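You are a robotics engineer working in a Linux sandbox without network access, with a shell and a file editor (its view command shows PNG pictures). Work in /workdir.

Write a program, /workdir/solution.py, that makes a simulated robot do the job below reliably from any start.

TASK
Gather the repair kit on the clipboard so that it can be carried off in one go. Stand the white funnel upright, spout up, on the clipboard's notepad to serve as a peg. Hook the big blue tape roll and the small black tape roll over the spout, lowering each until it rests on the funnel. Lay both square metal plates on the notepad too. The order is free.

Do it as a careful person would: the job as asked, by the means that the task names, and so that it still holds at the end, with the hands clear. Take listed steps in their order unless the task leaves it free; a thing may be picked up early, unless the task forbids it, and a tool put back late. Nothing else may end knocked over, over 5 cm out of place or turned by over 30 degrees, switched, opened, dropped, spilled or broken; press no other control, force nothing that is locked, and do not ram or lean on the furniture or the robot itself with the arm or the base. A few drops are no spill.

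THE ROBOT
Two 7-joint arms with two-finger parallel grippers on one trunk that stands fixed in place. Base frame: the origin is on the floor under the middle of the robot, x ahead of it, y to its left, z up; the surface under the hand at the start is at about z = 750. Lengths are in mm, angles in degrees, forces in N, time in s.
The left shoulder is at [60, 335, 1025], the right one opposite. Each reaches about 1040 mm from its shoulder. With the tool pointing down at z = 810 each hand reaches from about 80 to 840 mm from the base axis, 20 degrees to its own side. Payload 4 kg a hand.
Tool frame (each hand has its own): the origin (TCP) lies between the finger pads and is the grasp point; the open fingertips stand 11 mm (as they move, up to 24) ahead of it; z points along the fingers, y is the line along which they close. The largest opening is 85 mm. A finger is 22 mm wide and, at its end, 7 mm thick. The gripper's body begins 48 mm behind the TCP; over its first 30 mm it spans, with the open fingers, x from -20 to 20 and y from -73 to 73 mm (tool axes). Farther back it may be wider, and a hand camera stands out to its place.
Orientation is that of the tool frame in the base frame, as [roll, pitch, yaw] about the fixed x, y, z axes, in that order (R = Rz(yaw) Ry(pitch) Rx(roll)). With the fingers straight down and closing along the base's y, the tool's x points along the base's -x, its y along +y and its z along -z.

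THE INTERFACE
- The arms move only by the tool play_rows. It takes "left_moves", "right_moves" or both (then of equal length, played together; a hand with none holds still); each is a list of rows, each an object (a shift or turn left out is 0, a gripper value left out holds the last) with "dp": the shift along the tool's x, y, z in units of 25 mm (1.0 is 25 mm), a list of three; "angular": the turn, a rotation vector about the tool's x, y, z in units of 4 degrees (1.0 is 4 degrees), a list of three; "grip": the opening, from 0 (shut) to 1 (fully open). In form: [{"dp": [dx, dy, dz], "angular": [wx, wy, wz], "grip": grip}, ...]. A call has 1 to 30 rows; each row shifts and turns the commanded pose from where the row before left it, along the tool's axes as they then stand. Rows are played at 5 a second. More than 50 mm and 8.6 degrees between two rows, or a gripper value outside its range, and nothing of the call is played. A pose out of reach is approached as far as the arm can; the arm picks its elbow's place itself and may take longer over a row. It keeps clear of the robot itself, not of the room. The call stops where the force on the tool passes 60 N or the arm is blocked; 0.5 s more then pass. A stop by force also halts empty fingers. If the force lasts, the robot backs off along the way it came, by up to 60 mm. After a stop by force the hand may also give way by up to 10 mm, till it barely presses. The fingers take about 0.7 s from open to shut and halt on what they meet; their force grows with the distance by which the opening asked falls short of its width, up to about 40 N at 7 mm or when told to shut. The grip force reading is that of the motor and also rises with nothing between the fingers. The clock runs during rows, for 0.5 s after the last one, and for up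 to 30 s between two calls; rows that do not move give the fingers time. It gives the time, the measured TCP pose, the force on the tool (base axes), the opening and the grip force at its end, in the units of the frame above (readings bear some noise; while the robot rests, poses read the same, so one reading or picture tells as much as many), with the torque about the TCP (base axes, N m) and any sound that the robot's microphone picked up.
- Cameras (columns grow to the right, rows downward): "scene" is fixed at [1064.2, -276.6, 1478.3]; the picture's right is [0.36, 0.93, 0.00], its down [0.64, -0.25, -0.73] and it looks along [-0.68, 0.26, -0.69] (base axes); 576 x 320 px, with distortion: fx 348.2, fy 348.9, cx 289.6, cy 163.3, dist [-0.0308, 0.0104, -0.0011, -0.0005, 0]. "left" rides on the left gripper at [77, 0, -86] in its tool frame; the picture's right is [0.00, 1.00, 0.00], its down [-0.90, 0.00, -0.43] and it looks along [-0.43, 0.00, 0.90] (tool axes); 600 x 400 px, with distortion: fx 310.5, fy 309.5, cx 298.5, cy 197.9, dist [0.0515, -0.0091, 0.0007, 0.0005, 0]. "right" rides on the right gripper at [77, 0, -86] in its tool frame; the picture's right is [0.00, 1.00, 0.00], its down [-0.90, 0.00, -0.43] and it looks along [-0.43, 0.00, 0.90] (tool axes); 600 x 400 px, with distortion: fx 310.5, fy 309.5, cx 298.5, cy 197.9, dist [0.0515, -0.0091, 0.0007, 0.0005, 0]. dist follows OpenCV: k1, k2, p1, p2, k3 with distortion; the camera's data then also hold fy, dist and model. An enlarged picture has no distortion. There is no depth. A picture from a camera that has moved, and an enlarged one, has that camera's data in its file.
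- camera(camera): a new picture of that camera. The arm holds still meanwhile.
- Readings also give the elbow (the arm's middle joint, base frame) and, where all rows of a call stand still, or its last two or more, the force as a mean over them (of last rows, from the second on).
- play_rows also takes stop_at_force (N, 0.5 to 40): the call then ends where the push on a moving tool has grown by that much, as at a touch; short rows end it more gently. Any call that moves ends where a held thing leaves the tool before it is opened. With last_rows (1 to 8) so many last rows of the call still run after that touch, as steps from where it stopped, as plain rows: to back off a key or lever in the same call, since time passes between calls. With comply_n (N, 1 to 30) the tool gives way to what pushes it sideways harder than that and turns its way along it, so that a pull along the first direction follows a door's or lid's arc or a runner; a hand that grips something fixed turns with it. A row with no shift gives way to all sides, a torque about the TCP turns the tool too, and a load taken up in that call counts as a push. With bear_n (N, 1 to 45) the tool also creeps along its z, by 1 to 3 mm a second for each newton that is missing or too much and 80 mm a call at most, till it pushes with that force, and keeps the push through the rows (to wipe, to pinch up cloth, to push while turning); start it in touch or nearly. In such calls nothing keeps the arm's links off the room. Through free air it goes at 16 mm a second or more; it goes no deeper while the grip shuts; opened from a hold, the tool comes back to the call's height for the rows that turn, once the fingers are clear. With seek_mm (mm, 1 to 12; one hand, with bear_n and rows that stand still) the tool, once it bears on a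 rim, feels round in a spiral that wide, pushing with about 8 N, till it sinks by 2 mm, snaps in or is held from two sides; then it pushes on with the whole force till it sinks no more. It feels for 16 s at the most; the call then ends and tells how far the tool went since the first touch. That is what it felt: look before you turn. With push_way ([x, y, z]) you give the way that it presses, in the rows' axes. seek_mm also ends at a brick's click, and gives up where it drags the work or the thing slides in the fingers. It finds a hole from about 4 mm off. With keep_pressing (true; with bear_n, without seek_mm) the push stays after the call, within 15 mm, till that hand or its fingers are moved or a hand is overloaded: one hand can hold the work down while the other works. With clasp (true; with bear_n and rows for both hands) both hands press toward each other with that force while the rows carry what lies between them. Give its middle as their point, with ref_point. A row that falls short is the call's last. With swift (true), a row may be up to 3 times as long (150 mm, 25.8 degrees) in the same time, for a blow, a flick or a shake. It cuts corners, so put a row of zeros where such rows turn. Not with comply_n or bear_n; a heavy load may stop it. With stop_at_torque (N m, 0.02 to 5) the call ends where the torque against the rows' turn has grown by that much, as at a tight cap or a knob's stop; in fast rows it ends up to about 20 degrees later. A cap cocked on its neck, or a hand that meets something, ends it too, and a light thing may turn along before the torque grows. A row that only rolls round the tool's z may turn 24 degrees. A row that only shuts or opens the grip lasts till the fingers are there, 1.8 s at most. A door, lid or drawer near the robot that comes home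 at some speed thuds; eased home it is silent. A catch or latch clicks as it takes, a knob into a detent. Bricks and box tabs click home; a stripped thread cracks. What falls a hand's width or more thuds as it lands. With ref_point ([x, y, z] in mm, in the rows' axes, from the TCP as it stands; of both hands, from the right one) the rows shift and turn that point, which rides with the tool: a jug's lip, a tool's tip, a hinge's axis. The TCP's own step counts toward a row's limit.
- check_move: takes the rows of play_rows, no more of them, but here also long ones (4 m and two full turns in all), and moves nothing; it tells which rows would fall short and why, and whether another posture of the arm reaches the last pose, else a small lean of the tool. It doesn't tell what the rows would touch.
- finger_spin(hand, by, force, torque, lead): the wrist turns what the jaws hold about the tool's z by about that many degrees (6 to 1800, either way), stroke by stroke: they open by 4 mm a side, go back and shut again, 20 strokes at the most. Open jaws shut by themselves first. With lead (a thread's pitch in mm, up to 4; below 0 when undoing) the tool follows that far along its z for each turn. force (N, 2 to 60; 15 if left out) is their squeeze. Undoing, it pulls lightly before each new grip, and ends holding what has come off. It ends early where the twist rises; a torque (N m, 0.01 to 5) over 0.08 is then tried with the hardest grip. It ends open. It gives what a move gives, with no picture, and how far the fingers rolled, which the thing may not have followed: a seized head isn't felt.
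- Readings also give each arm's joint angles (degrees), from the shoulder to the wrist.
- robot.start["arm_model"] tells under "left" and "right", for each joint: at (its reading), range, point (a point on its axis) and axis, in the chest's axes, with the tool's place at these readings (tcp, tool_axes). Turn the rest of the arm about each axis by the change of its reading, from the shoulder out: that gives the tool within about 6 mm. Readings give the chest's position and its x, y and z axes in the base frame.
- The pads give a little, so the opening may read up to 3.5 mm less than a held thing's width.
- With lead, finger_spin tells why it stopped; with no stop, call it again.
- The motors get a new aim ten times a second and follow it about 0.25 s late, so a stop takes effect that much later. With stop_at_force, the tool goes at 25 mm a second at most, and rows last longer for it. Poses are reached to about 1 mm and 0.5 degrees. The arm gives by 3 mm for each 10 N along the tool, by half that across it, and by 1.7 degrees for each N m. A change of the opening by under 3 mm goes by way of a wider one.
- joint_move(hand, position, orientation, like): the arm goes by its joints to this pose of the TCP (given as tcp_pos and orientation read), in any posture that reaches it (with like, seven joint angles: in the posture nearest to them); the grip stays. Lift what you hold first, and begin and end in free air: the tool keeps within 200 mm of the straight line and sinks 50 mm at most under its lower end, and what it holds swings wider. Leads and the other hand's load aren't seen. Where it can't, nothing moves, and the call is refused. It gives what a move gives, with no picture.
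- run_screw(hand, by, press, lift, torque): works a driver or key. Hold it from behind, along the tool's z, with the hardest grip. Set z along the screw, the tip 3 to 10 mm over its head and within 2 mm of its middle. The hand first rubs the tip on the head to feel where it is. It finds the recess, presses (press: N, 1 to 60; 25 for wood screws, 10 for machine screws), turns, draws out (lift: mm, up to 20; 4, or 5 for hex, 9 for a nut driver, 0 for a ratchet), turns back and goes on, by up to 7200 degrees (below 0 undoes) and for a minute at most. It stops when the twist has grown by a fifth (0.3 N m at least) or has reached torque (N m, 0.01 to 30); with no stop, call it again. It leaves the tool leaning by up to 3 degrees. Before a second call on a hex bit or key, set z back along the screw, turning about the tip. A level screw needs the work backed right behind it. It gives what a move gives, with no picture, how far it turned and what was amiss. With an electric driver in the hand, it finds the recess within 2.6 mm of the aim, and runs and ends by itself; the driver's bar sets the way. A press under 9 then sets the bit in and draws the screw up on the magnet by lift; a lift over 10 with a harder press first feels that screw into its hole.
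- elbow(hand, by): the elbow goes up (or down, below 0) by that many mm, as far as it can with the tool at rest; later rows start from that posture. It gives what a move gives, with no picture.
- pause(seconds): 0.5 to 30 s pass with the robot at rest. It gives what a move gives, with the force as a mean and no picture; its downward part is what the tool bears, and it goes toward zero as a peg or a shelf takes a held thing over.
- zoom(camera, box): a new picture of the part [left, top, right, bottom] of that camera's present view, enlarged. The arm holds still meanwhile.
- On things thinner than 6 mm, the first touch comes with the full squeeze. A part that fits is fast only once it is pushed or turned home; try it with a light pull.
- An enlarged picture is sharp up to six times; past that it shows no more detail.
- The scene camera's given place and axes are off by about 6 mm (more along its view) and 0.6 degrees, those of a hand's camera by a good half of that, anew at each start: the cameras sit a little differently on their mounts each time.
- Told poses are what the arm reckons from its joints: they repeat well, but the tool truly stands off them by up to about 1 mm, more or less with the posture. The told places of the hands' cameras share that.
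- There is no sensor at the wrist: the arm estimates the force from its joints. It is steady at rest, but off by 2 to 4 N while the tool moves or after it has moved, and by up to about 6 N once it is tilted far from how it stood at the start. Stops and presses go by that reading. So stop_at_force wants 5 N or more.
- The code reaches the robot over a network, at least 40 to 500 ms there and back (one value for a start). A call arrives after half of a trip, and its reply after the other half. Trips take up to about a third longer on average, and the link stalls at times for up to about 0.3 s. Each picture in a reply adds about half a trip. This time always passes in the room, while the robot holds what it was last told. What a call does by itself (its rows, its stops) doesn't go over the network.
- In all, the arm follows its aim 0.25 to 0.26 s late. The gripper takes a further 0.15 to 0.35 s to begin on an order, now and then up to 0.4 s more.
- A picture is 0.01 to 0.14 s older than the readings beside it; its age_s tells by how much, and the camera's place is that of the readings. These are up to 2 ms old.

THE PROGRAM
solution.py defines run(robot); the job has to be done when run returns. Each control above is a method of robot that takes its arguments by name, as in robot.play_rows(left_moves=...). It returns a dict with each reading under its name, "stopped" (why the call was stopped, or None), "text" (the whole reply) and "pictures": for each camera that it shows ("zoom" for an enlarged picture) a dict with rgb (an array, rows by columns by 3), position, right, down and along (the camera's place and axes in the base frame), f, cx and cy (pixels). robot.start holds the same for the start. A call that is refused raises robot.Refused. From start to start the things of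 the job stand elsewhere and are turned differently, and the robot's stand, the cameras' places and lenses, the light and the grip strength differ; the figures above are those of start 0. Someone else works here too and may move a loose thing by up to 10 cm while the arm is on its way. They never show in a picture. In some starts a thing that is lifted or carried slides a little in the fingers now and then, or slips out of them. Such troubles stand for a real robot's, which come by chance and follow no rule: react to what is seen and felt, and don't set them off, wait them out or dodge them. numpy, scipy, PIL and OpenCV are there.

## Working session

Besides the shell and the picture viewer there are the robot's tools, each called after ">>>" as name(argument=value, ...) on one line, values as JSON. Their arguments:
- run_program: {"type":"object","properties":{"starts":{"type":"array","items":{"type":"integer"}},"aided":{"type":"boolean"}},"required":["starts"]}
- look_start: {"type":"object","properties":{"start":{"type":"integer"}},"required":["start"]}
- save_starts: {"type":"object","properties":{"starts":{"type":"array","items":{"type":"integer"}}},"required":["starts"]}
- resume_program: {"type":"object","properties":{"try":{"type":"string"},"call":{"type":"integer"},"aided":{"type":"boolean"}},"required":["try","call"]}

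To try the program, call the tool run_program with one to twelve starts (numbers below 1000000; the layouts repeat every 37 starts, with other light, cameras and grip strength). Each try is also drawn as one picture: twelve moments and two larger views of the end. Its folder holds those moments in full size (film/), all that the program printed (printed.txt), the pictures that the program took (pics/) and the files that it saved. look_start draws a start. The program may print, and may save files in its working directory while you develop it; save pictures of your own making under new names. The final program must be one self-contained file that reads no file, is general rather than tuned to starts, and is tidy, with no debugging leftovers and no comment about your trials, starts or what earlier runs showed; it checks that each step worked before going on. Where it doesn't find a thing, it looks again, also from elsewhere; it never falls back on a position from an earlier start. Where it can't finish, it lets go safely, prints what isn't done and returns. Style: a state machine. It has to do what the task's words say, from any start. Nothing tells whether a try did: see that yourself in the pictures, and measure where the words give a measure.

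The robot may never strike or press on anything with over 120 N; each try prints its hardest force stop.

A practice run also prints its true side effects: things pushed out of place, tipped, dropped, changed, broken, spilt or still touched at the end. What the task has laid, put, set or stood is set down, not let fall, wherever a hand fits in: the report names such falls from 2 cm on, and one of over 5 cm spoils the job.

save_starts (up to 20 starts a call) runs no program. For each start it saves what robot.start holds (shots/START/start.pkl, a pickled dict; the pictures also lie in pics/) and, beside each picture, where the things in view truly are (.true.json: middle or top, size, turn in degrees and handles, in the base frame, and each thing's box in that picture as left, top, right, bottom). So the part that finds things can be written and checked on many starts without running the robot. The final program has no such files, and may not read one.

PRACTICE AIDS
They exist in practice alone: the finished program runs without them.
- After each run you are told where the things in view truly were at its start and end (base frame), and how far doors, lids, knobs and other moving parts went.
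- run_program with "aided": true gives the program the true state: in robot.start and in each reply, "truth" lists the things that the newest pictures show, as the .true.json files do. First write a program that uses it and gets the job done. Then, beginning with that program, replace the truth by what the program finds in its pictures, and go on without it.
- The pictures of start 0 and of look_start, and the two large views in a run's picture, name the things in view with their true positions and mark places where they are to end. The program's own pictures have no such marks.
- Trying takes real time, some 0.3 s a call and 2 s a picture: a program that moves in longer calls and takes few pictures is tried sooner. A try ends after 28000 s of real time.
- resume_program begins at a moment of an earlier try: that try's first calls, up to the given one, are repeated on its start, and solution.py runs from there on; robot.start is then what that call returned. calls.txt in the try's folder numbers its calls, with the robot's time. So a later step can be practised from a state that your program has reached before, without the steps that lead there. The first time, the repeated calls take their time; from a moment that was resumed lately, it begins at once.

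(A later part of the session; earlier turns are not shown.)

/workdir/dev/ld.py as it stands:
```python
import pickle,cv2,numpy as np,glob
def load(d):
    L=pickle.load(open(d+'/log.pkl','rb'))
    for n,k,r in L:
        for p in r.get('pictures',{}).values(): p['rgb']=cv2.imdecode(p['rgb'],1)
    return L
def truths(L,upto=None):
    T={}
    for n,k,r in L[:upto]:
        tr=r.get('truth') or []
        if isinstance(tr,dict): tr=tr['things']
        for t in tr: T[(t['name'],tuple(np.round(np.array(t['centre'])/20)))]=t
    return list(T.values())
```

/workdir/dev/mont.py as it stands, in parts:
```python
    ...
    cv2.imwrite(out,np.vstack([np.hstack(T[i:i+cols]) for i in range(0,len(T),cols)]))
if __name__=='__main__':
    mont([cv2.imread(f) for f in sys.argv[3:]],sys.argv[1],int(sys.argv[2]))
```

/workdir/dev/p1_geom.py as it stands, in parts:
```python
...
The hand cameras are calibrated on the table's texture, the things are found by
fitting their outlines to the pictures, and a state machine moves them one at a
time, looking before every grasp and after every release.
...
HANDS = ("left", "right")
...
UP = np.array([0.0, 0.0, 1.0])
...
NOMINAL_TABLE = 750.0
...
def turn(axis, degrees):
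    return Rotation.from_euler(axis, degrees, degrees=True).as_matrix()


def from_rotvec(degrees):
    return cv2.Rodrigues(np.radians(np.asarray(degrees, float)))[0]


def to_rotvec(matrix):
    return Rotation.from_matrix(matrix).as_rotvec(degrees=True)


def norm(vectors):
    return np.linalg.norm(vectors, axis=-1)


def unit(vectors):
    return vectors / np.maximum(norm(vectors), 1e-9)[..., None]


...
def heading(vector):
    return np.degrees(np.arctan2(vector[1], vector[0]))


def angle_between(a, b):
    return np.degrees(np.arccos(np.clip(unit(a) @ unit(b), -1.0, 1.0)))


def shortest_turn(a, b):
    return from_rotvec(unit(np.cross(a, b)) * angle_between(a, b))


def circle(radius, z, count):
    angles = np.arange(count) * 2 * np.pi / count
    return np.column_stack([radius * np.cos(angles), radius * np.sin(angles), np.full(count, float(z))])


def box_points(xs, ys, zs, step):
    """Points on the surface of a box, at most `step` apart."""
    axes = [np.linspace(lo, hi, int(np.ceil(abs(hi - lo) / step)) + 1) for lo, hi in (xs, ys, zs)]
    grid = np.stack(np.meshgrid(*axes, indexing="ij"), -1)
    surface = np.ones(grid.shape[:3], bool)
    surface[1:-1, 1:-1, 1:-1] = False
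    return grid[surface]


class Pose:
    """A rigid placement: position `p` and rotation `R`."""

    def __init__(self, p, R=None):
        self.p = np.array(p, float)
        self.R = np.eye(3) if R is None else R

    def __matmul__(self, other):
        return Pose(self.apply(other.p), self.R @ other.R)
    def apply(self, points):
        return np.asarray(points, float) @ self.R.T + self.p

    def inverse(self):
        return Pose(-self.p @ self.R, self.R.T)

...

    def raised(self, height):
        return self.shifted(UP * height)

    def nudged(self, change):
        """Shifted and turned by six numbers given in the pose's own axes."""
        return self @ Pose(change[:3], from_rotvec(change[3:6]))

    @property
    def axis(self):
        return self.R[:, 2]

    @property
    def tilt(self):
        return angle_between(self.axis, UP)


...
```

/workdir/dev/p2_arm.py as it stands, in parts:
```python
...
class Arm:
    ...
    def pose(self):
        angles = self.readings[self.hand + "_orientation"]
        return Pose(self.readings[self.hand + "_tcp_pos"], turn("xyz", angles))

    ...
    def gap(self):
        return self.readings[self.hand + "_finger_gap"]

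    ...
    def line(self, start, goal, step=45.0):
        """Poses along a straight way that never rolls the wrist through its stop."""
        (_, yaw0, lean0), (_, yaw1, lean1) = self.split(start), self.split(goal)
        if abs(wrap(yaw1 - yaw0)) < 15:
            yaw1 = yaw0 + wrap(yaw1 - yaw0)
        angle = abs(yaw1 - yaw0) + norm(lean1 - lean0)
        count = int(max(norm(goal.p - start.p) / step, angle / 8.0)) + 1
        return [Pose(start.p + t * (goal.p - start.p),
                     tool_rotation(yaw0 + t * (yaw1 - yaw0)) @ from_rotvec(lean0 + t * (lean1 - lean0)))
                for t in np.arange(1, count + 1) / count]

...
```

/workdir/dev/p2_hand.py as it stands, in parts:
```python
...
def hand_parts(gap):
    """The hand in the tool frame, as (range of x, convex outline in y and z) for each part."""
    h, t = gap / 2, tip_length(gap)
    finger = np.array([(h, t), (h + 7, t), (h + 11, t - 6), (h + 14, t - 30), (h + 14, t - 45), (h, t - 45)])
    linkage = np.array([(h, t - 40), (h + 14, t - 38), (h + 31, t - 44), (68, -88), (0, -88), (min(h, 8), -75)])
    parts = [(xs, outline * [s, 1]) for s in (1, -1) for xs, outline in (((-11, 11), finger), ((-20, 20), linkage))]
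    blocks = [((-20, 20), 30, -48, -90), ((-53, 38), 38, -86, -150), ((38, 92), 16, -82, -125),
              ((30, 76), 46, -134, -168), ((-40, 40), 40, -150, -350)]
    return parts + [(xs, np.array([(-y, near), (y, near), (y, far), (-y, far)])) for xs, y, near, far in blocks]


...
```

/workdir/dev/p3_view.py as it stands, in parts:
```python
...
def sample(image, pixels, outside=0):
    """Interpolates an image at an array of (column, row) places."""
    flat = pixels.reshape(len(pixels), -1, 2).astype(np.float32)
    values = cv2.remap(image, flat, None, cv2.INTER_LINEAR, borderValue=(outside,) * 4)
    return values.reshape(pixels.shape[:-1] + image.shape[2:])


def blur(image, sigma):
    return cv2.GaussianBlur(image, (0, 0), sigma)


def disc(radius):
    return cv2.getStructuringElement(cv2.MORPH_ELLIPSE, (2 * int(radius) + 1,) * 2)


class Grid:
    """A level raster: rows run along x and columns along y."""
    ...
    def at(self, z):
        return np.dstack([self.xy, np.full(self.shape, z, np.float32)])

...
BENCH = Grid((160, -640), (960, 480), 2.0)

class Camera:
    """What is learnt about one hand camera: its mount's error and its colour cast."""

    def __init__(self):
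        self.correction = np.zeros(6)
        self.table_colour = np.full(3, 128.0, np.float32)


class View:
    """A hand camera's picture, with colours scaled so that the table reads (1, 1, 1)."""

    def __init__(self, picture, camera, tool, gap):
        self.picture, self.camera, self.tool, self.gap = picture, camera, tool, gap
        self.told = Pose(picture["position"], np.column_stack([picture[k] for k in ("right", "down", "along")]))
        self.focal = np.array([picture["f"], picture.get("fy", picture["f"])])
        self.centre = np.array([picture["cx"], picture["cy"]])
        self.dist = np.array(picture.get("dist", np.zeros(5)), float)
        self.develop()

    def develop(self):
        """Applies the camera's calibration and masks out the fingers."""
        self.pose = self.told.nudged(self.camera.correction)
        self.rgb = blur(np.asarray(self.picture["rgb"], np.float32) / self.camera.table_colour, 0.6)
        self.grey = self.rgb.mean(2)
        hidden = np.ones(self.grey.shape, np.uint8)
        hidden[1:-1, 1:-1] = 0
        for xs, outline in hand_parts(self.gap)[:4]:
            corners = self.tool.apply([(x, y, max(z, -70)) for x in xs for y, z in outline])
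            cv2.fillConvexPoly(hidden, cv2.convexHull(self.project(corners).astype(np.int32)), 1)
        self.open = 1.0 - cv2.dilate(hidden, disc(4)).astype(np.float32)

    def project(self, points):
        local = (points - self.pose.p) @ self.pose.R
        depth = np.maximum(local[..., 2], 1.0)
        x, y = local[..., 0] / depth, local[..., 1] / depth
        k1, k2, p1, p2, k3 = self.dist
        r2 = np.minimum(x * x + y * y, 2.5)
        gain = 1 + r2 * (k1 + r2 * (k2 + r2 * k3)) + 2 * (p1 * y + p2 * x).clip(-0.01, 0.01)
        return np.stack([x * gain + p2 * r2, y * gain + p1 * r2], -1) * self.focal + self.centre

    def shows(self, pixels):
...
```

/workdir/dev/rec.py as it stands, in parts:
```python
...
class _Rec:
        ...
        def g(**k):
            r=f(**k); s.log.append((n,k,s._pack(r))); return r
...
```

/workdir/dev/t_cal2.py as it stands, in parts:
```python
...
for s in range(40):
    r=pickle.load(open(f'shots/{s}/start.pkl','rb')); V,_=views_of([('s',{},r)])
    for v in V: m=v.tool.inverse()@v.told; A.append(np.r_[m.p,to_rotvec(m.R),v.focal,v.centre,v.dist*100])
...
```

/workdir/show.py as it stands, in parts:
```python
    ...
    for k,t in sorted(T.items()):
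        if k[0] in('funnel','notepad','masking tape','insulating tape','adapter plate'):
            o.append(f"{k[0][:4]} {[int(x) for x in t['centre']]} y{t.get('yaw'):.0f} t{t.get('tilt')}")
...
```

View /workdir/pics/a.png

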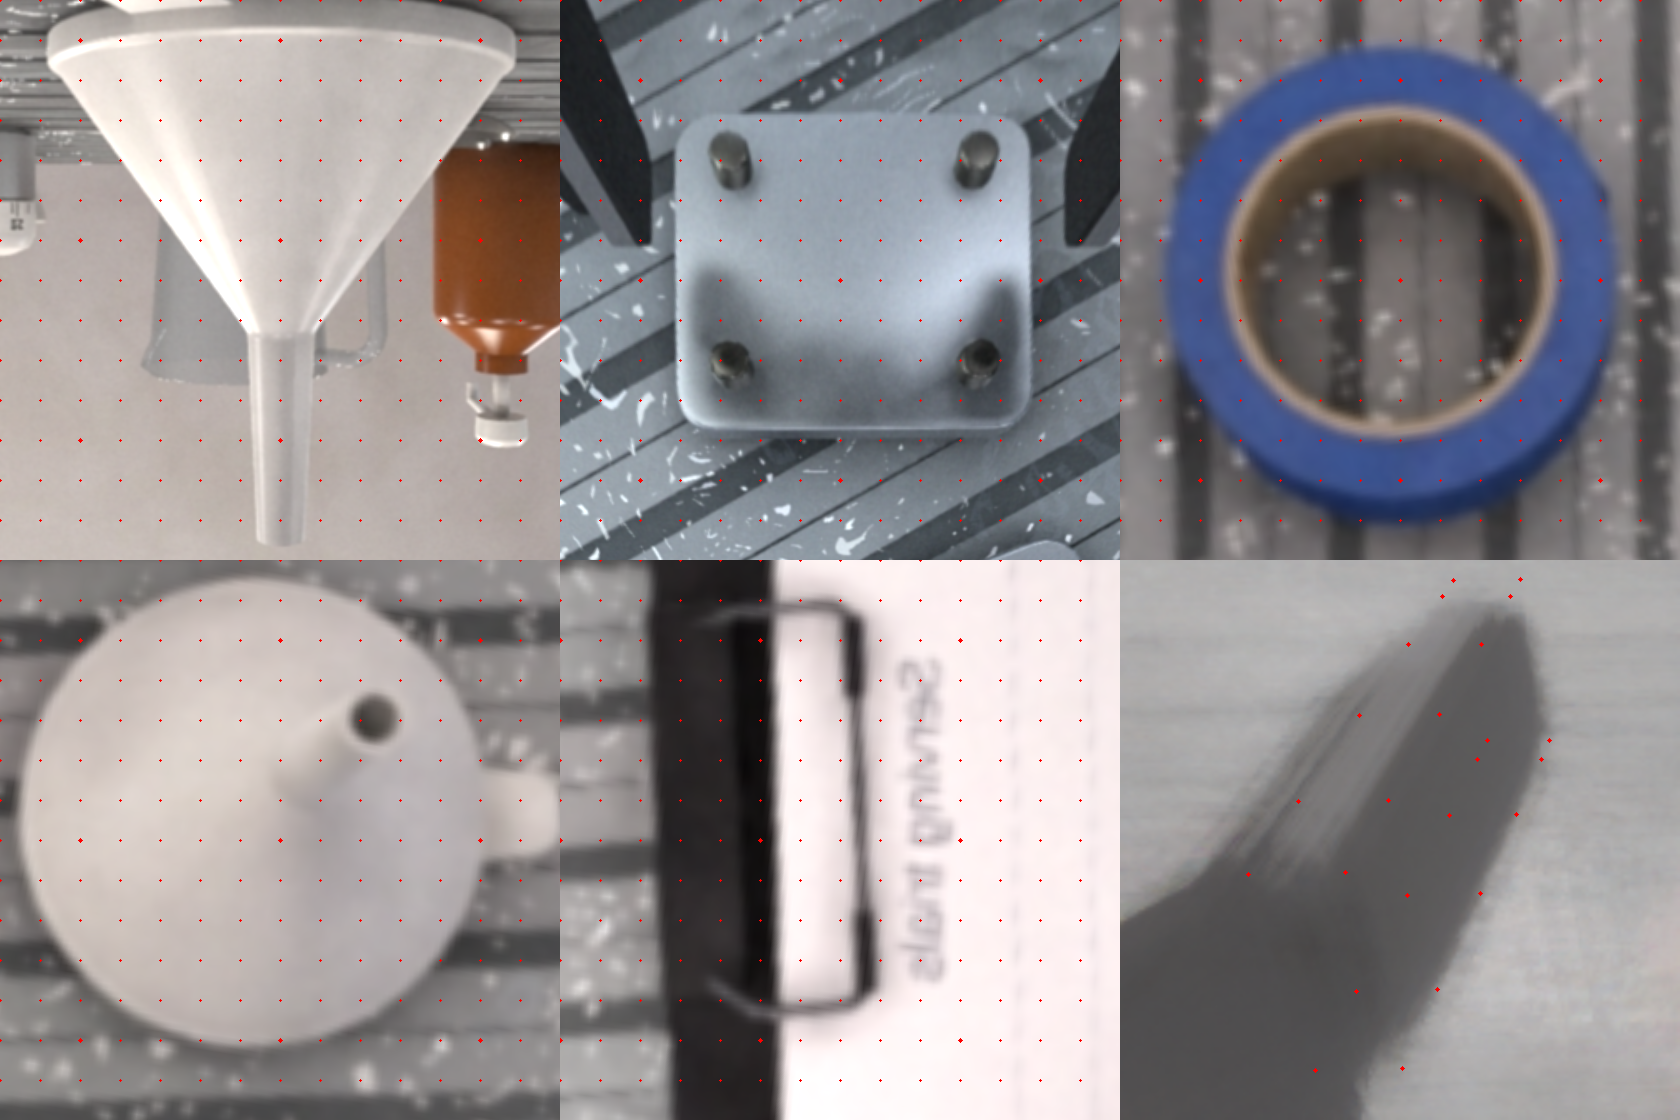

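```bash
cd /workdir; python3 - <<'E'
s=open('dev/p3_view.py').read()
s=s[:s.index('class Camera:')]+'''class Camera:
    """What is learnt about one hand camera: its place on the tool and its colour cast."""

    def __init__(self, picture, tool):
        axes = np.column_stack([picture[name] for name in ("right", "down", "along")])
        self.told_mount = tool.inverse() @ Pose(picture["position"], Rotation.from_matrix(axes).as_matrix())
        self.mount = self.told_mount
        self.table_colour = np.full(3, 128.0, np.float32)


class View:
    """A hand camera's picture, with its colours scaled so that the table reads (1, 1, 1)."""

    def __init__(self, picture, camera, tool, gap):
        self.camera, self.tool, self.gap = camera, tool, gap
        self.focal = np.array([picture["f"], picture.get("fy", picture["f"])])
        self.centre = np.array([picture["cx"], picture["cy"]])
        self.dist = np.array(picture.get("dist", np.zeros(5)), float)
        self.rgb = blur(np.asarray(picture["rgb"], np.float32), 0.6) / camera.table_colour
        self.mask_fingers()

    @property
    def pose(self):
        return self.tool @ self.camera.mount

    def mask_fingers(self):
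        hidden = np.zeros(self.rgb.shape[:2], np.uint8)
        for xs, outline in hand_parts(self.gap)[:4]:
            corners = self.tool.apply([(x, y, z) for x in xs for y, z in outline])
            cv2.fillConvexPoly(hidden, cv2.convexHull(self.project(corners).astype(np.int32)), 1)
        self.open = 1.0 - cv2.dilate(hidden, disc(3), borderValue=1).astype(np.float32)

    def project(self, points):
        local = self.pose.inverse().apply(points)
        depth = np.maximum(local[..., 2], 1.0)
        x, y = local[..., 0] / depth, local[..., 1] / depth
        k1, k2, p1, p2, k3 = self.dist
        r2 = np.minimum(x * x + y * y, 2.5)
        gain = 1 + r2 * (k1 + r2 * (k2 + r2 * k3)) + 2 * np.clip(p1 * y + p2 * x, -0.01, 0.01)
        return np.stack([x * gain + p2 * r2, y * gain + p1 * r2], -1) * self.focal + self.centre

    def shows(self, pixels):
        return sample(self.open, pixels) > 0.99

    def plan(self, grid, z):
        """The picture laid flat on the level z, and the mask of what it shows."""
        pixels = self.project(grid.at(z))
        steep = norm(grid.xy - self.pose.p[:2]) < 1.5 * (self.pose.p[2] - z)
        return sample(self.rgb, pixels), self.shows(pixels) & steep


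'''
open('dev/p3_view.py','w').write(s)
s=open('dev/p2_hand.py').read()
s=s.replace("(68, -88), (0, -88), (min(h, 8), -75)])","(68, -86), (min(h, 20), -86), (min(h, 20), -54)])")
open('dev/p2_hand.py','w').write(s)
s=open('dev/p1_geom.py').read()
a=s.index("    def nudged"); b=s.index("    @property\n    def axis")
s=s[:a]+'''    def nudged(self, change):
        """Shifted by the first three numbers and turned about its own origin by the last three."""
        return Pose(self.p + change[:3], from_rotvec(change[3:]) @ self.R)

    def change_from(self, other):
        return np.concatenate([self.p - other.p, to_rotvec(self.R @ other.R.T)])

    def levelled(self):
        return Pose(self.p, shortest_turn(self.axis, UP) @ self.R)

'''+s[b:]
a=s.index("def box_points"); b=s.index("class Pose")
s=s[:a]+s[b:]
open('dev/p1_geom.py','w').write(s)
E
cat > dev/p4_shapes.py <<'E'
# -------------------------------------------------------------------- shapes

# What falls from the inside of an edge to its outside, as weights of red, green and blue.
BRIGHTNESS = np.full(3, 1 / 3)
BLUENESS = np.array([-0.7, 0.0, 0.7])


def edge(points, outward, along, falls=None):
    """Rows that describe points of an outline; without `falls`, any step in brightness counts."""
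    contrast = np.append(BRIGHTNESS, 1.0) if falls is None else np.append(falls, 0.0)
    columns = [np.broadcast_to(part, (len(points), np.shape(part)[-1])) for part in (outward, along, contrast)]
    return np.hstack([points] + columns)


def level_edge(points, outward, falls=None):
    return edge(points, outward, np.cross(UP, outward), falls)


class Fingers:
    """The open fingers' pads as their own camera sees them."""

    PAD_END = 7.7

    def __init__(self, gap):
        self.half = gap / 2

    def edges(self, _eye):
        x, y, z = np.eye(3)
        parts = []
        for side in (1, -1):
            near, far = (np.array([w, side * self.half, self.PAD_END]) for w in (11.0, -11.0))
            parts += [edge(np.linspace(near + 2 * side * y, near + 5 * side * y, 4), z, y, -BRIGHTNESS),
                      edge(np.linspace(near - 3 * x, far + 3 * x, 10), -side * y, x, -BRIGHTNESS),
                      edge(np.linspace(far - 3 * z, far - 32 * z, 18), -side * y, z, -BRIGHTNESS)]
        return np.vstack(parts)


class Slab:
    """A rectangular slab with rounded corners; its origin is the middle of its top face."""

    def __init__(self, name, length, width, height, corner, bands):
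        self.name, self.height, self.corner, self.bands = name, height, corner, bands
        self.half = np.array([length, width]) / 2
        self.radius, self.origin_height = norm(self.half), height
        self.yaws = range(0, 180, 5)
        points, outward = [], []
        for quarter in range(4):
            a, b = np.roll(self.half, quarter) - corner
            normals = np.vstack([np.tile([1.0, 0, 0], (16, 1)), circle(1, 0, 12)[1:3]])
            spine = [(a, y, 0) for y in np.append(np.linspace(-b, b, 16), [b, b])]
            points.append((spine + corner * normals) @ turn("z", 90 * quarter).T)
            outward.append(normals @ turn("z", 90 * quarter).T)
        self.rim = np.vstack(points)
        self.outline = level_edge(self.rim, np.vstack(outward))

    def distance(self, xy):
        """Distance outward from the outline, seen from above."""
        beyond = np.abs(xy) - self.half + self.corner
        return norm(np.maximum(beyond, 0)) + np.minimum(beyond.max(-1), 0) - self.corner

    def top(self, _xy):
        return 0.0

    def edges(self, _eye):
        return self.outline


class Round:
    """A thing that looks the same however it is turned about its axis."""

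    yaws = (0,)

    def __init__(self, name, radius, height, origin_height, bands):
        self.name, self.radius, self.height, self.bands = name, radius, height, bands
        self.origin_height = origin_height
        self.rim = circle(radius, 0, 48)

    def distance(self, xy):
        return norm(xy) - self.radius


class Roll(Round):
    """A roll of tape on a cardboard core; its origin is the middle of its top face."""

    def __init__(self, name, radius, core, hole, height, colour, bands):
        super().__init__(name, radius, height, height, bands)
        self.core, self.hole, self.colour = core, hole, colour

    def top(self, xy):
        return np.where(norm(xy) > self.hole, 0.0, -self.height)

    def edges(self, eye):
        outward = circle(1, 0, 48)
        side_shows = outward @ eye > self.radius
        skin = outward * self.radius - np.outer(side_shows, UP) * self.height
        return np.vstack([level_edge(outward * self.core, outward, -self.colour),
                          level_edge(skin, outward, self.colour)])


class Funnel(Round):
    """The funnel, spout up; its origin is the middle of its rim."""

    PROFILE_Z, PROFILE_R = (0.0, 4.0, 72.0, 125.0), (57.5, 57.0, 8.0, 6.0)
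    BORE, TAB = 4.7, 20.0

    def top(self, xy):
        return np.interp(norm(xy) - 3, self.PROFILE_R[::-1], self.PROFILE_Z[::-1])

    def edges(self, eye):
        outward, bore = circle(1, 0, 64), circle(1, 0, 16)
        rim = outward * self.radius + np.outer(outward @ eye < self.radius, UP) * self.PROFILE_Z[1]
        parts = []
        for k in (1, 2):
            (z0, z1), (r0, r1) = self.PROFILE_Z[k:k + 2], self.PROFILE_R[k:k + 2]
            grazing = r0 + (r1 - r0) / (z1 - z0) * (eye[2] - z0)
            if k == 1:
                parts.append(level_edge(rim, outward)[outward @ eye > grazing])
            if abs(grazing) < norm(eye[:2]):
                for side in (1, -1):
                    way = turn("z", heading(eye) + side * np.degrees(np.arccos(grazing / norm(eye[:2]))))[:, 0]
                    a, b = way * r0 + UP * z0, way * r1 + UP * z1
                    line = np.linspace(a, b, 12)[1:-1]
                    behind = eye + (line - eye) * eye[2] / np.maximum(eye[2] - line[:, 2:], 1.0)
                    parts.append(edge(line[norm(behind[:, :2]) > self.radius], way, unit(b - a)))
        if angle_between(eye - UP * self.height, UP) < 50:
            parts.append(level_edge(bore * self.BORE + UP * self.height, bore, -BRIGHTNESS))
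        return np.vstack(parts)


# A band says what is seen between two distances from the outline: (feature, from, to, weight).
NOTEPAD = Slab("notepad", 297, 210, 12, 2, [("pale", -40, -4, 1.0), ("pale", 6, 30, -1.0)])
PLATE = Slab("plate", 90, 80, 8, 10, [("edge", -2, 2, 1.0), ("rough", -40, -6, -1.0), ("dark", -40, -6, -1.0),
                                      ("blue", -40, -6, -1.0)])
FUNNEL = Funnel("funnel", 57.5, 125, 0, [("edge", -2, 2, 0.7), ("rough", -40, -6, -1.0), ("pale", -50, -4, 0.4)])
BLUE_ROLL = Roll("blue tape roll", 56, 41.3, 38, 25, BLUENESS,
                 [("blue", -13, -2, 1.0), ("blue", -56, -22, -0.7), ("blue", 10, 16, -0.5)])
BLACK_ROLL = Roll("black tape roll", 31, 19, 16, 19, -BRIGHTNESS,
                  [("dark", -10, -2, 0.5), ("tan", -17, -12, 0.6), ("tan", -8, 0, -0.6), ("dark", 8, 14, -0.3)])


# ---------------------------------------------------------- fitting outlines

class Sighting:
    """A shape's outline matched to the nearest edges in one view, as residuals in pixels."""

    def __init__(self, view, shape, pose, reach):
        rows = shape.edges(pose.inverse().apply(view.pose.p))
        points = pose.apply(rows[:, :3])
        pixels = view.project(points)
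        along = unit(view.project(points + rows[:, 6:9] @ pose.R.T) - pixels)
        normal = along[:, ::-1] * [1, -1]
        normal *= np.sign(((view.project(points + rows[:, 3:6] @ pose.R.T) - pixels) * normal).sum(1))[:, None]
        per_mm = view.focal[0] / max(np.median((points - view.pose.p) @ view.pose.axis), 30.0)
        span = np.ceil(max(reach * per_mm, 2.5)) + 1
        offsets = np.arange(-span, span + 0.25, 0.5)
        probes = pixels[:, None] + offsets[:, None] * normal[:, None]
        colours = sum(sample(view.rgb, probes + k * along[:, None]) for k in (-1.3, 0, 1.3)) / 3
        offset, found = self.innermost_edge(np.einsum("nsc,nc->ns", colours, rows[:, 9:12]), rows[:, 12] > 0)
        offset -= span
        shown = view.shows(probes[:, [0, -1]]).all(1) | isinstance(shape, Fingers)
        used = found & shown
        slope = np.column_stack([((view.project(points + step) - pixels) * normal).sum(1) for step in np.eye(3)])
        self.view, self.points, self.slope, self.offset = view, points[used], slope[used], offset[used]
        tolerance = max(0.4 * reach * per_mm, 0.7)
        self.weight = 0.5 / (1 + (self.offset / tolerance) ** 2) ** 2
        self.shown = shown.mean()
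        self.matched = (used & (np.abs(offset) < max(1.2 * per_mm, 1.2))).mean()

    @staticmethod
    def innermost_edge(profiles, any_sign):
        """Where the first clear step lies on each half-pixel profile, and whether there is one."""
        fall = profiles[:, :-2] - profiles[:, 2:]
        fall = np.where(any_sign[:, None], np.abs(fall), fall)
        before, here, after = fall[:, :-2], fall[:, 1:-1], fall[:, 2:]
        least = np.maximum(np.where(any_sign, 0.35, 0.7) * here.max(1), 0.025)
        peaks = (here >= before) & (here > after) & (here >= least[:, None])
        first = np.arange(len(peaks)), peaks.argmax(1)
        shift = 0.5 * (after - before)[first] / np.maximum((2 * here - before - after)[first], 1e-6)
        return 0.5 * (first[1] + 2 + shift), peaks.any(1)

    def jacobian(self, pivot):
        """How the outline moves with a shift of the shape, and with a turn of it about the pivot."""
        return np.hstack([self.slope, np.radians(np.cross(self.points - pivot, self.slope))])


def support(shape, pose, views):
    """The share of the outline in view that lies on edges; 0 if too little is in view."""
    sightings = [Sighting(view, shape, pose, 2.0) for view in views]
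    shown = sum(s.shown for s in sightings)
    return sum(s.matched for s in sightings) / shown if shown > 0.3 else 0.0


def fit(shape, guess, views, reach=8.0, spread=(20, 20, 10, 8, 8, 20)):
    """The pose near a guess at which the shape's outline lies best on the edges in the views."""
    pose, stiffness = guess, 1.0 / np.square(spread)
    for now in np.geomspace(reach, 1.5, 7):
        matrix, pull = np.diag(stiffness), -stiffness * pose.change_from(guess)
        for view in views:
            sighting = Sighting(view, shape, pose, now)
            jacobian = sighting.jacobian(pose.p)
            matrix += jacobian.T * sighting.weight @ jacobian
            pull += jacobian.T * sighting.weight @ sighting.offset
        pose = pose.nudged(np.linalg.solve(matrix, pull))
    return pose


def features(views, grid, z):
    """What the views, on average, show at each cell of a level."""
    total, count = {}, np.full(grid.shape, 0.05, np.float32)
    for view in views:
        rgb, shown = view.plan(grid, z)
        grey = rgb.mean(2)
        warmth = (rgb[..., 0] - rgb[..., 2]) / (rgb[..., 0] + rgb[..., 2] + 0.2)
        dx, dy = (cv2.Sobel(grey, cv2.CV_32F, *order, scale=1 / 8) for order in ((0, 1), (1, 0)))
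        scale = 1 / (dx * dx + dy * dy + 0.04 ** 2)
        seen = {"pale": np.clip((grey - 1.1) * 5, 0, 1), "dark": (grey < 0.6) & (warmth > -0.2),
                "blue": warmth < -0.2, "tan": warmth > 0.07, "rough": (dx * dx + dy * dy) * scale,
                "straight": (dx * dx - dy * dy) * scale, "slanted": 2 * dx * dy * scale}
        for name, values in seen.items():
            total[name] = total.get(name, 0) + values.astype(np.float32) * shown
        count += shown
    return {name: values / count for name, values in total.items()}


def likeness(shape, yaw, maps, cell):
    """How much the surroundings of each cell look like the shape, turned by `yaw`."""
    size = np.ceil((shape.radius + 30) / cell) * cell
    distance = shape.distance(Grid((-size, -size), (size, size), cell).xy @ turn("z", yaw)[:2, :2])
    dx, dy = np.gradient(distance, cell)
    kernels = {}
    for feature, inner, outer, weight in shape.bands:
        band = (distance >= inner) & (distance <= outer)
        terms = {"straight": dx * dx - dy * dy, "slanted": 2 * dx * dy} if feature == "edge" else {feature: 1}
        for name, factor in terms.items():
            kernels[name] = kernels.get(name, 0) + band * factor * weight / band.sum()
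    return sum(cv2.filter2D(maps[name], -1, kernel.astype(np.float32), borderType=cv2.BORDER_CONSTANT)
               for name, kernel in kernels.items())


class Search:
    """Finds shapes in a set of views."""

    def __init__(self, views, grid=BENCH):
        self.views, self.grid = views, grid
        self.features = functools.lru_cache(maxsize=None)(lambda z: features(views, grid, z))

    def guesses(self, shape, z, count):
        scores = np.array([likeness(shape, yaw, self.features(z), self.grid.cell) for yaw in shape.yaws])
        best = scores.max(0)
        for _ in range(count):
            cell = np.unravel_index(best.argmax(), best.shape)
            if best[cell] < 0.2:
                return
            yaw = shape.yaws[scores[(slice(None),) + cell].argmax()]
            yield float(best[cell]), Pose(np.append(self.grid.xy[cell], z), turn("z", yaw))
            best[norm(self.grid.xy - self.grid.xy[cell]) < 30] = 0

    def find(self, shape, levels, count=1):
        """Up to `count` poses of the shape, with its origin near one of the levels, the clearest first."""
        guesses = sorted((g for z in levels for g in self.guesses(shape, z, count + 2)), key=lambda g: -g[0])
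        fits = []
        for score, guess in guesses[:3 * count + len(levels)]:
            views = [view for view in self.views if view.shows(view.project(guess.apply(shape.rim))).mean() > 0.2]
            pose = fit(shape, guess, views)
            backing = support(shape, pose, views)
            DEV.append((shape.name, round(score, 2), round(backing, 2), pose))  #DEV
            if backing > 0.5 and pose.tilt < 40:
                fits.append((backing + 0.3 * score, pose))
        found = []
        for _, pose in sorted(fits, key=lambda f: -f[0]):
            if all(norm(pose.p - other.p) > 25 for other in found):
                found.append(pose)
        return found[:count]


# --------------------------------------------------------------- calibration

def balance_colours(views):
    """Scales each camera's colours so that the middle of the bench reads as unit grey."""
    middle = Grid((380, -200), (720, 260), 6.0)
    for camera in {view.camera for view in views}:
        own = [view for view in views if view.camera is camera]
        colours = np.vstack([rgb[shown] for rgb, shown in (view.plan(middle, NOMINAL_TABLE) for view in own)])
        tint = np.median(colours / np.maximum(colours.mean(1, keepdims=True), 0.05), 0)
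        gain = (tint * np.median(colours.mean(1))).astype(np.float32)
        camera.table_colour = camera.table_colour * gain
        for view in own:
            view.rgb = view.rgb / gain


def adjust_mounts(views, landmarks, reach):
    """Moves the cameras on their tools until their fingers and the (shape, pose) landmarks fit all views."""
    cameras = list(dict.fromkeys(view.camera for view in views))
    poses = [pose for _, pose in landmarks]
    camera_spread = [4.0] * 3 + [0.4 if landmarks else 0.1] * 3
    stiffness = 1.0 / np.square(camera_spread * len(cameras) + [20, 20, 10, 5, 5, 20] * len(poses))
    for now in np.geomspace(reach, 2.0, 7):
        drift = [camera.mount.change_from(camera.told_mount) for camera in cameras]
        drift += [pose.change_from(first) for pose, (_, first) in zip(poses, landmarks)]
        matrix, pull = np.diag(stiffness), -stiffness * np.concatenate(drift)
        for view in views:
            targets = [(len(cameras) + k, shape, poses[k]) for k, (shape, _) in enumerate(landmarks)]
            for block, shape, pose in targets + [(None, Fingers(view.gap), view.tool)]:
                sighting = Sighting(view, shape, pose, now)
                jacobian = np.zeros((len(sighting.offset), len(drift), 6))
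                in_tool_axes = sighting.jacobian(view.pose.p) @ np.kron(np.eye(2), view.tool.R)
                jacobian[:, cameras.index(view.camera)] = -in_tool_axes
                if block is not None:
                    jacobian[:, block] = sighting.jacobian(pose.p)
                jacobian = jacobian.reshape(-1, len(pull))
                matrix += jacobian.T * sighting.weight @ jacobian
                pull += jacobian.T * sighting.weight @ sighting.offset
        changes = np.linalg.solve(matrix, pull).reshape(-1, 6)
        for camera, change in zip(cameras, changes):
            camera.mount = camera.mount.nudged(change)
        poses = [pose.nudged(change) for pose, change in zip(poses, changes[len(cameras):])]
    for view in views:
        view.mask_fingers()


def calibrate(views):
    """Calibrates the hand cameras, first on their own fingers and then on the things on the bench."""
    balance_colours(views)
    adjust_mounts(views, [], 12.0)
    search = Search(views)
    landmarks = [(shape, fit(shape, guess, views, reach=10.0))
                 for shape, z in ((NOTEPAD, 18), (FUNNEL, 0), (BLUE_ROLL, 18), (BLACK_ROLL, 18))
                 for _, guess in search.guesses(shape, NOMINAL_TABLE + z, 1)]
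    adjust_mounts(views, landmarks, 6.0)


E
cat > dev/t_cal.py <<'E'
import sys,time; sys.path.insert(0,'dev')
from ld import *; from mont import mont
DEV=[]
for f in ['p1_geom','p2_hand','p3_view','p4_shapes']: exec(compile(open(f'dev/{f}.py').read(),f,'exec'))
np.set_printoptions(precision=2,suppress=True,linewidth=170)
def views_of(L,cams=None):
    cams=cams or {}; rd={}; V=[]
    for idx,(n,k,r) in enumerate(L):
        rd.update(r)
        for c,p in r['pictures'].items():
            h=k.get('camera',c)
            if h in HANDS:
                T=Pose(rd[h+'_tcp_pos'],turn('xyz',rd[h+'_orientation']))
                if h not in cams: cams[h]=Camera(p,T)
                v=View(p,cams[h],T,rd[h+'_finger_gap']); v.hand=h; v.idx=idx; v.truth=r.get('truth'); v.picture=p; V.append(v)
    return V,cams
NM={'plate':'adapter plate','funnel':'funnel','notepad':'notepad','blue tape roll':'masking tape','black tape roll':'insulating tape'}
def terr(name,pose,T):
    best=None
    for t in T:
        if t['name']!=NM[name]: continue
        c=np.array(t['centre'],float); top=t['foot_top_z'][1]
        if name=='funnel': c=c-10*turn('z',t['yaw'])[:,0]; c[2]=t['foot_top_z'][0]
        elif name=='plate': c[2]+= 7 if t['tilt']>90 else 1
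        else: c[2]=top
        e=pose.p-c
        if best is None or norm(e)<norm(best[:3]): best=np.r_[e,(heading(pose.R[:,0])-t['yaw']+90)%180-90 if name in('plate','notepad') else 0,pose.tilt,t['tilt']]
    return best
def draw(v,things):
    im=(v.rgb*128).clip(0,255).astype(np.uint8)[...,::-1].copy()
    for sh,p in things:
        for u in v.project(p.apply(sh.edges(p.inverse().apply(v.pose.p))[:,:3])): cv2.circle(im,tuple((u*8).clip(-1e5,1e5).astype(int)),5,(0,0,255),-1,shift=3)
    return im
if __name__=='__main__':
    for d in sys.argv[1:]:
        L=load(d); V,cams=views_of(L); V=V[:10]; t=time.time(); calibrate(V); T=truths(L,13)
        print(d,'t %.1f'%(time.time()-t),[c.mount.change_from(c.told_mount) for c in cams.values()])
        S=Search(V); DEV.clear(); t=time.time()
        F={sh:S.find(sh,[750+z for z in lv],n) for sh,lv,n in [(NOTEPAD,[18],1),(FUNNEL,[0],1),(BLUE_ROLL,[18],1),(BLACK_ROLL,[18],1),(PLATE,[9,18,28],2)]}
        print('  t %.1f'%(time.time()-t))
        for n,sc,b,p in DEV:
            ch=any(p is q for f in F.values() for q in f); e=terr(n,p,T)
            if ch or norm(e[:3])>10: print('  ','*' if ch else ' ',n,sc,b,e)
E
python3 dev/t_cal.py runs/005_start{8,9,28,31,36}
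cat > dev/t3.py <<'E'
from t_cal import *
A=[]
for s in range(40):
    V,c=views_of([('s',{},pickle.load(open(f'shots/{s}/start.pkl','rb')))]); adjust_mounts(V,[],12.)
    for v in V: g=Sighting(v,Fingers(v.gap),v.tool,2.); A.append(np.r_[v.camera.mount.change_from(v.camera.told_mount),g.matched,np.median(abs(g.offset))])
A=np.array(A); print(A.mean(0),A.std(0),A.min(0),A.max(0),sep='\n')
E
python3 dev/t3.py
```

```text
runs/005_start8 t 1.6 [array([-0.57,  2.69, -4.32,  0.1 ,  0.23, -0.  ]), array([ 0.17,  2.03, -4.68,  0.21,  0.39, -0.19])]
  t 7.7
   * notepad 0.94 0.99 [-0.49  0.81  2.81 -0.52  0.15  0.  ]
     notepad 0.65 0.5 [-2.11 29.16  2.62 -0.45  0.34  0.  ]
     notepad 0.59 0.54 [  1.19 -29.55   3.03  -0.56   0.24   0.  ]
   * funnel 0.69 0.86 [-0.87  0.97  5.08  0.    0.4   0.  ]
     funnel 0.45 0.1 [-165.96  158.63    2.81    0.      2.77    0.  ]
     funnel 0.44 0.2 [ 152.07 -174.5    -2.71    0.      2.06    0.  ]
   * blue tape roll 0.8 0.99 [-0.23  0.77  2.97  0.    0.11  0.  ]
   * black tape roll 0.92 0.78 [-1.58  0.3   3.08  0.    6.28  0.  ]
     black tape roll 0.35 0.04 [-516.64  470.4    -0.14    0.      0.4     0.  ]
     black tape roll 0.35 0.3 [   5.91 -264.77   -3.37    0.      2.67    0.  ]
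   * plate 0.77 1.0 [ -0.27  -0.04   1.71   0.13   0.91 179.  ]
   * plate 0.46 0.97 [-0.27  0.47  2.17  0.06  0.56  0.  ]
     plate 0.42 0.48 [ 108.16 -298.15    9.83  -88.47    1.08    0.  ]
     plate 0.41 0.47 [ -12.36 -305.47   10.55  -88.44    0.14    0.  ]
     plate 0.36 0.48 [ 401.54 -565.41    6.29   87.88    0.88    0.  ]
     plate 0.29 0.43 [ 113.37 -299.87    7.44    0.75    4.81    0.  ]
     plate 0.29 0.34 [ 396.76 -646.39   24.99   88.78    2.47    0.  ]
runs/005_start9 t 1.6 [array([ 1.69,  0.06, -1.73, -0.06,  0.03,  0.17]), array([ 0.2 , -0.22, -2.7 , -0.16,  0.49,  0.27])]
  t 8.0
   * notepad 0.91 0.97 [-0.6   0.56  3.73 -0.46  0.62  0.  ]
     notepad 0.62 0.51 [-2.57 32.61  2.67 -0.45  0.94  0.  ]
     notepad 0.55 0.49 [  1.33 -28.04   3.94  -0.46   1.52   0.  ]
   * funnel 0.64 0.81 [-1.09  0.28  5.41  0.    0.09  0.  ]
     funnel 0.49 0.13 [ 142.89 -314.78   -1.32    0.      0.8     0.  ]
     funnel 0.47 0.15 [ 148.3  -381.09   -0.12    0.      0.25    0.  ]
   * blue tape roll 0.82 0.92 [-0.55  0.64  2.67  0.    0.49  0.  ]
   * black tape roll 0.89 0.7 [-1.36  0.09  3.31  0.    4.82  0.  ]
     black tape roll 0.34 0.04 [-360.33 -491.7    -0.84    0.      0.48    0.  ]
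     black tape roll 0.32 0.1 [364.25 -30.24  -3.42   0.     1.24   0.  ]
     plate 0.41 0.5 [ 108.81 -288.26   11.7     4.5     1.76    0.  ]
     plate 0.39 0.46 [ -11.25 -295.72   12.05    4.77    2.63    0.  ]
   * plate 0.36 0.97 [-0.06  0.64  1.08 -0.35 10.32 10.  ]
     plate 0.36 0.49 [ 401.69 -554.58    9.2     1.4     2.05    0.  ]
   * plate 0.34 0.8 [-0.41  0.56  2.12 -0.13  0.89  0.  ]
     plate 0.31 0.47 [ 401.55 -554.11   11.19    1.59    3.08    0.  ]
     plate 0.31 0.39 [ 404.13 -555.5     5.8     1.36    1.69    0.  ]
     plate 0.31 0.49 [ 108.79 -288.27    9.13    4.52    1.85    0.  ]
runs/005_start28 t 1.7 [array([ 2.15, -0.09, -8.21,  0.05,  0.09, -0.15]), array([-0.48,  1.25, -4.39, -0.03,  0.24,  0.24])]
  t 8.1
   * notepad 0.91 0.96 [ 0.31  0.48  2.56 -0.45  0.11  0.  ]
     notepad 0.62 0.52 [-1.41 29.08  2.48 -0.33  0.32  0.  ]
     notepad 0.57 0.62 [  1.92 -26.74   4.04  -0.52   1.14   0.  ]
   * funnel 0.6 0.76 [-0.41  0.65  6.35  0.    3.14  0.  ]
     funnel 0.45 0.3 [  80.35 -276.4     5.57    0.      3.26    0.  ]
     funnel 0.44 0.17 [ 116.9  -277.56    0.15    0.      0.22    0.  ]
   * blue tape roll 0.71 0.82 [-0.08  0.71  2.91  0.    0.19  0.  ]
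   * black tape roll 0.89 0.73 [-0.39  0.55  2.26  0.    2.93  0.  ]
     black tape roll 0.48 0.3 [ 142.51 -236.06    0.3     0.      1.29    0.  ]
     black tape roll 0.46 0.32 [ 105.55 -227.58    4.74    0.      2.72    0.  ]
     plate 0.41 0.52 [  24.64 -265.59   -7.67   77.39    1.62   12.  ]
   * plate 0.4 0.55 [ -16.66 -282.43   10.51   64.43    1.47    0.  ]
     plate 0.35 0.54 [ 314.62 -536.85  -12.06  -14.22    5.01   12.  ]
   * plate 0.34 0.93 [ 0.9   0.46  1.72 -0.7  12.13 12.  ]
     plate 0.33 0.53 [ 315.03 -537.71  -14.77  -14.9     3.09   12.  ]
     plate 0.31 0.51 [ 319.18 -531.59  -10.11   75.68    5.65   12.  ]
     plate 0.29 0.39 [ 309.3  -611.97    0.9   -15.43    1.53   12.  ]
     plate 0.28 0.38 [ 313.79 -619.26   -9.79  -14.9     2.51   12.  ]
     plate 0.28 0.53 [  24.93 -265.58  -10.92   78.11    3.59   12.  ]
runs/005_start31 t 1.6 [array([ 6.29, -0.43, -8.18, -0.09,  0.08, -0.25]), array([-1.77,  2.25, -8.23, -0.64,  0.47,  0.16])]
  t 7.9
   * notepad 0.93 0.99 [-0.95  0.14  2.66 -0.38  0.13  0.  ]
     notepad 0.62 0.54 [-2.79 31.61  2.85 -0.32  0.25  0.  ]
     notepad 0.6 0.6 [  0.85 -26.39   3.67  -0.36   0.57   0.  ]
   * funnel 0.61 0.71 [-1.55  0.11  4.99  0.    0.05  0.  ]
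     funnel 0.45 0.11 [ 110.38 -323.74    0.06    0.      0.37    0.  ]
     funnel 0.44 0.23 [ 127.69 -386.7     1.53    0.      5.61    0.  ]
   * blue tape roll 0.82 0.99 [-1.37  0.    3.12  0.    0.28  0.  ]
   * black tape roll 0.93 0.76 [-2.32 -0.57  3.7   0.    4.85  0.  ]
     black tape roll 0.36 0.0 [-417. -762.   -1.    0.    0.    0.]
     black tape roll 0.34 0.05 [-420.37 -584.2    -1.51    0.      0.51    0.  ]
   * plate 0.46 0.95 [-0.85 -0.01  2.43  0.15  0.34  0.  ]
   * plate 0.45 0.93 [-0.54  0.51  3.08  0.15  4.14  4.  ]
     plate 0.41 0.55 [  34.36 -289.96    8.93  -74.23    2.76    0.  ]
     plate 0.4 0.53 [ -85.82 -297.27    9.17  -74.71    2.22    0.  ]
     plate 0.33 0.44 [ 321.96 -560.99   10.76   11.86    0.77    0.  ]
     plate 0.33 0.46 [ 324.25 -562.89    2.18   11.72    1.17    0.  ]
     plate 0.32 0.44 [ 319.39 -558.93   20.13   12.01    0.77    0.  ]
     plate 0.28 0.44 [  34.84 -288.17    3.03  -72.53    5.64    0.  ]
runs/005_start36 t 1.8 [array([-1.82, -0.14, -4.3 , -0.01, -0.  , -0.5 ]), array([ 0.25, -1.67,  0.73, -0.06,  0.34, -0.38])]
  t 8.3
   * notepad 0.9 0.92 [ 0.32 -0.18  3.32 -0.24  0.11  0.  ]
     notepad 0.59 0.45 [-1.52 31.25  2.61 -0.18  0.44  0.  ]
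     notepad 0.53 0.49 [  0.58 -27.07   4.34  -1.24   1.25   0.  ]
   * funnel 0.63 0.73 [-0.56  0.57  7.34  0.    0.58  0.  ]
     funnel 0.48 0.16 [ 152.84 -233.6     0.39    0.      0.56    0.  ]
     funnel 0.46 0.22 [ 149.59 -297.31    1.82    0.      5.77    0.  ]
   * blue tape roll 0.82 0.99 [-1.02  0.44  3.43  0.    0.24  0.  ]
   * black tape roll 0.92 0.79 [-2.55  0.52  3.26  0.    4.09  0.  ]
     black tape roll 0.4 0.38 [ 198.79 -429.61   -3.51    0.     11.06    0.  ]
     black tape roll 0.34 0.3 [ 164.58 -429.66   -1.29    0.      5.41    0.  ]
   * plate 0.74 1.0 [ -1.66  -0.6    2.07   0.01   5.07 175.  ]
   * plate 0.42 0.91 [-0.62 -0.35  2.18  0.25  0.68  0.  ]
     plate 0.41 0.51 [ 136.68 -152.93    9.84  -42.98    2.15    0.  ]
     plate 0.4 0.5 [  16.07 -160.94    9.97  -43.58    1.45    0.  ]
     plate 0.35 0.49 [ 430.81 -418.34   10.41  -46.37    3.15    0.  ]
     plate 0.34 0.47 [ 430.42 -418.12   12.16  -46.18    3.17    0.  ]
     plate 0.27 0.49 [ 426.19 -424.03    7.65   43.38    2.92    0.  ]
[-0.04  0.2  -2.6  -0.    0.    0.    0.88  0.29]
[2.61 2.37 3.31 0.03 0.   0.02 0.04 0.13]
[ -9.09  -7.95 -11.49  -0.09  -0.01  -0.05   0.81   0.09]
[6.49 5.14 3.37 0.06 0.01 0.06 0.98 0.93]
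```

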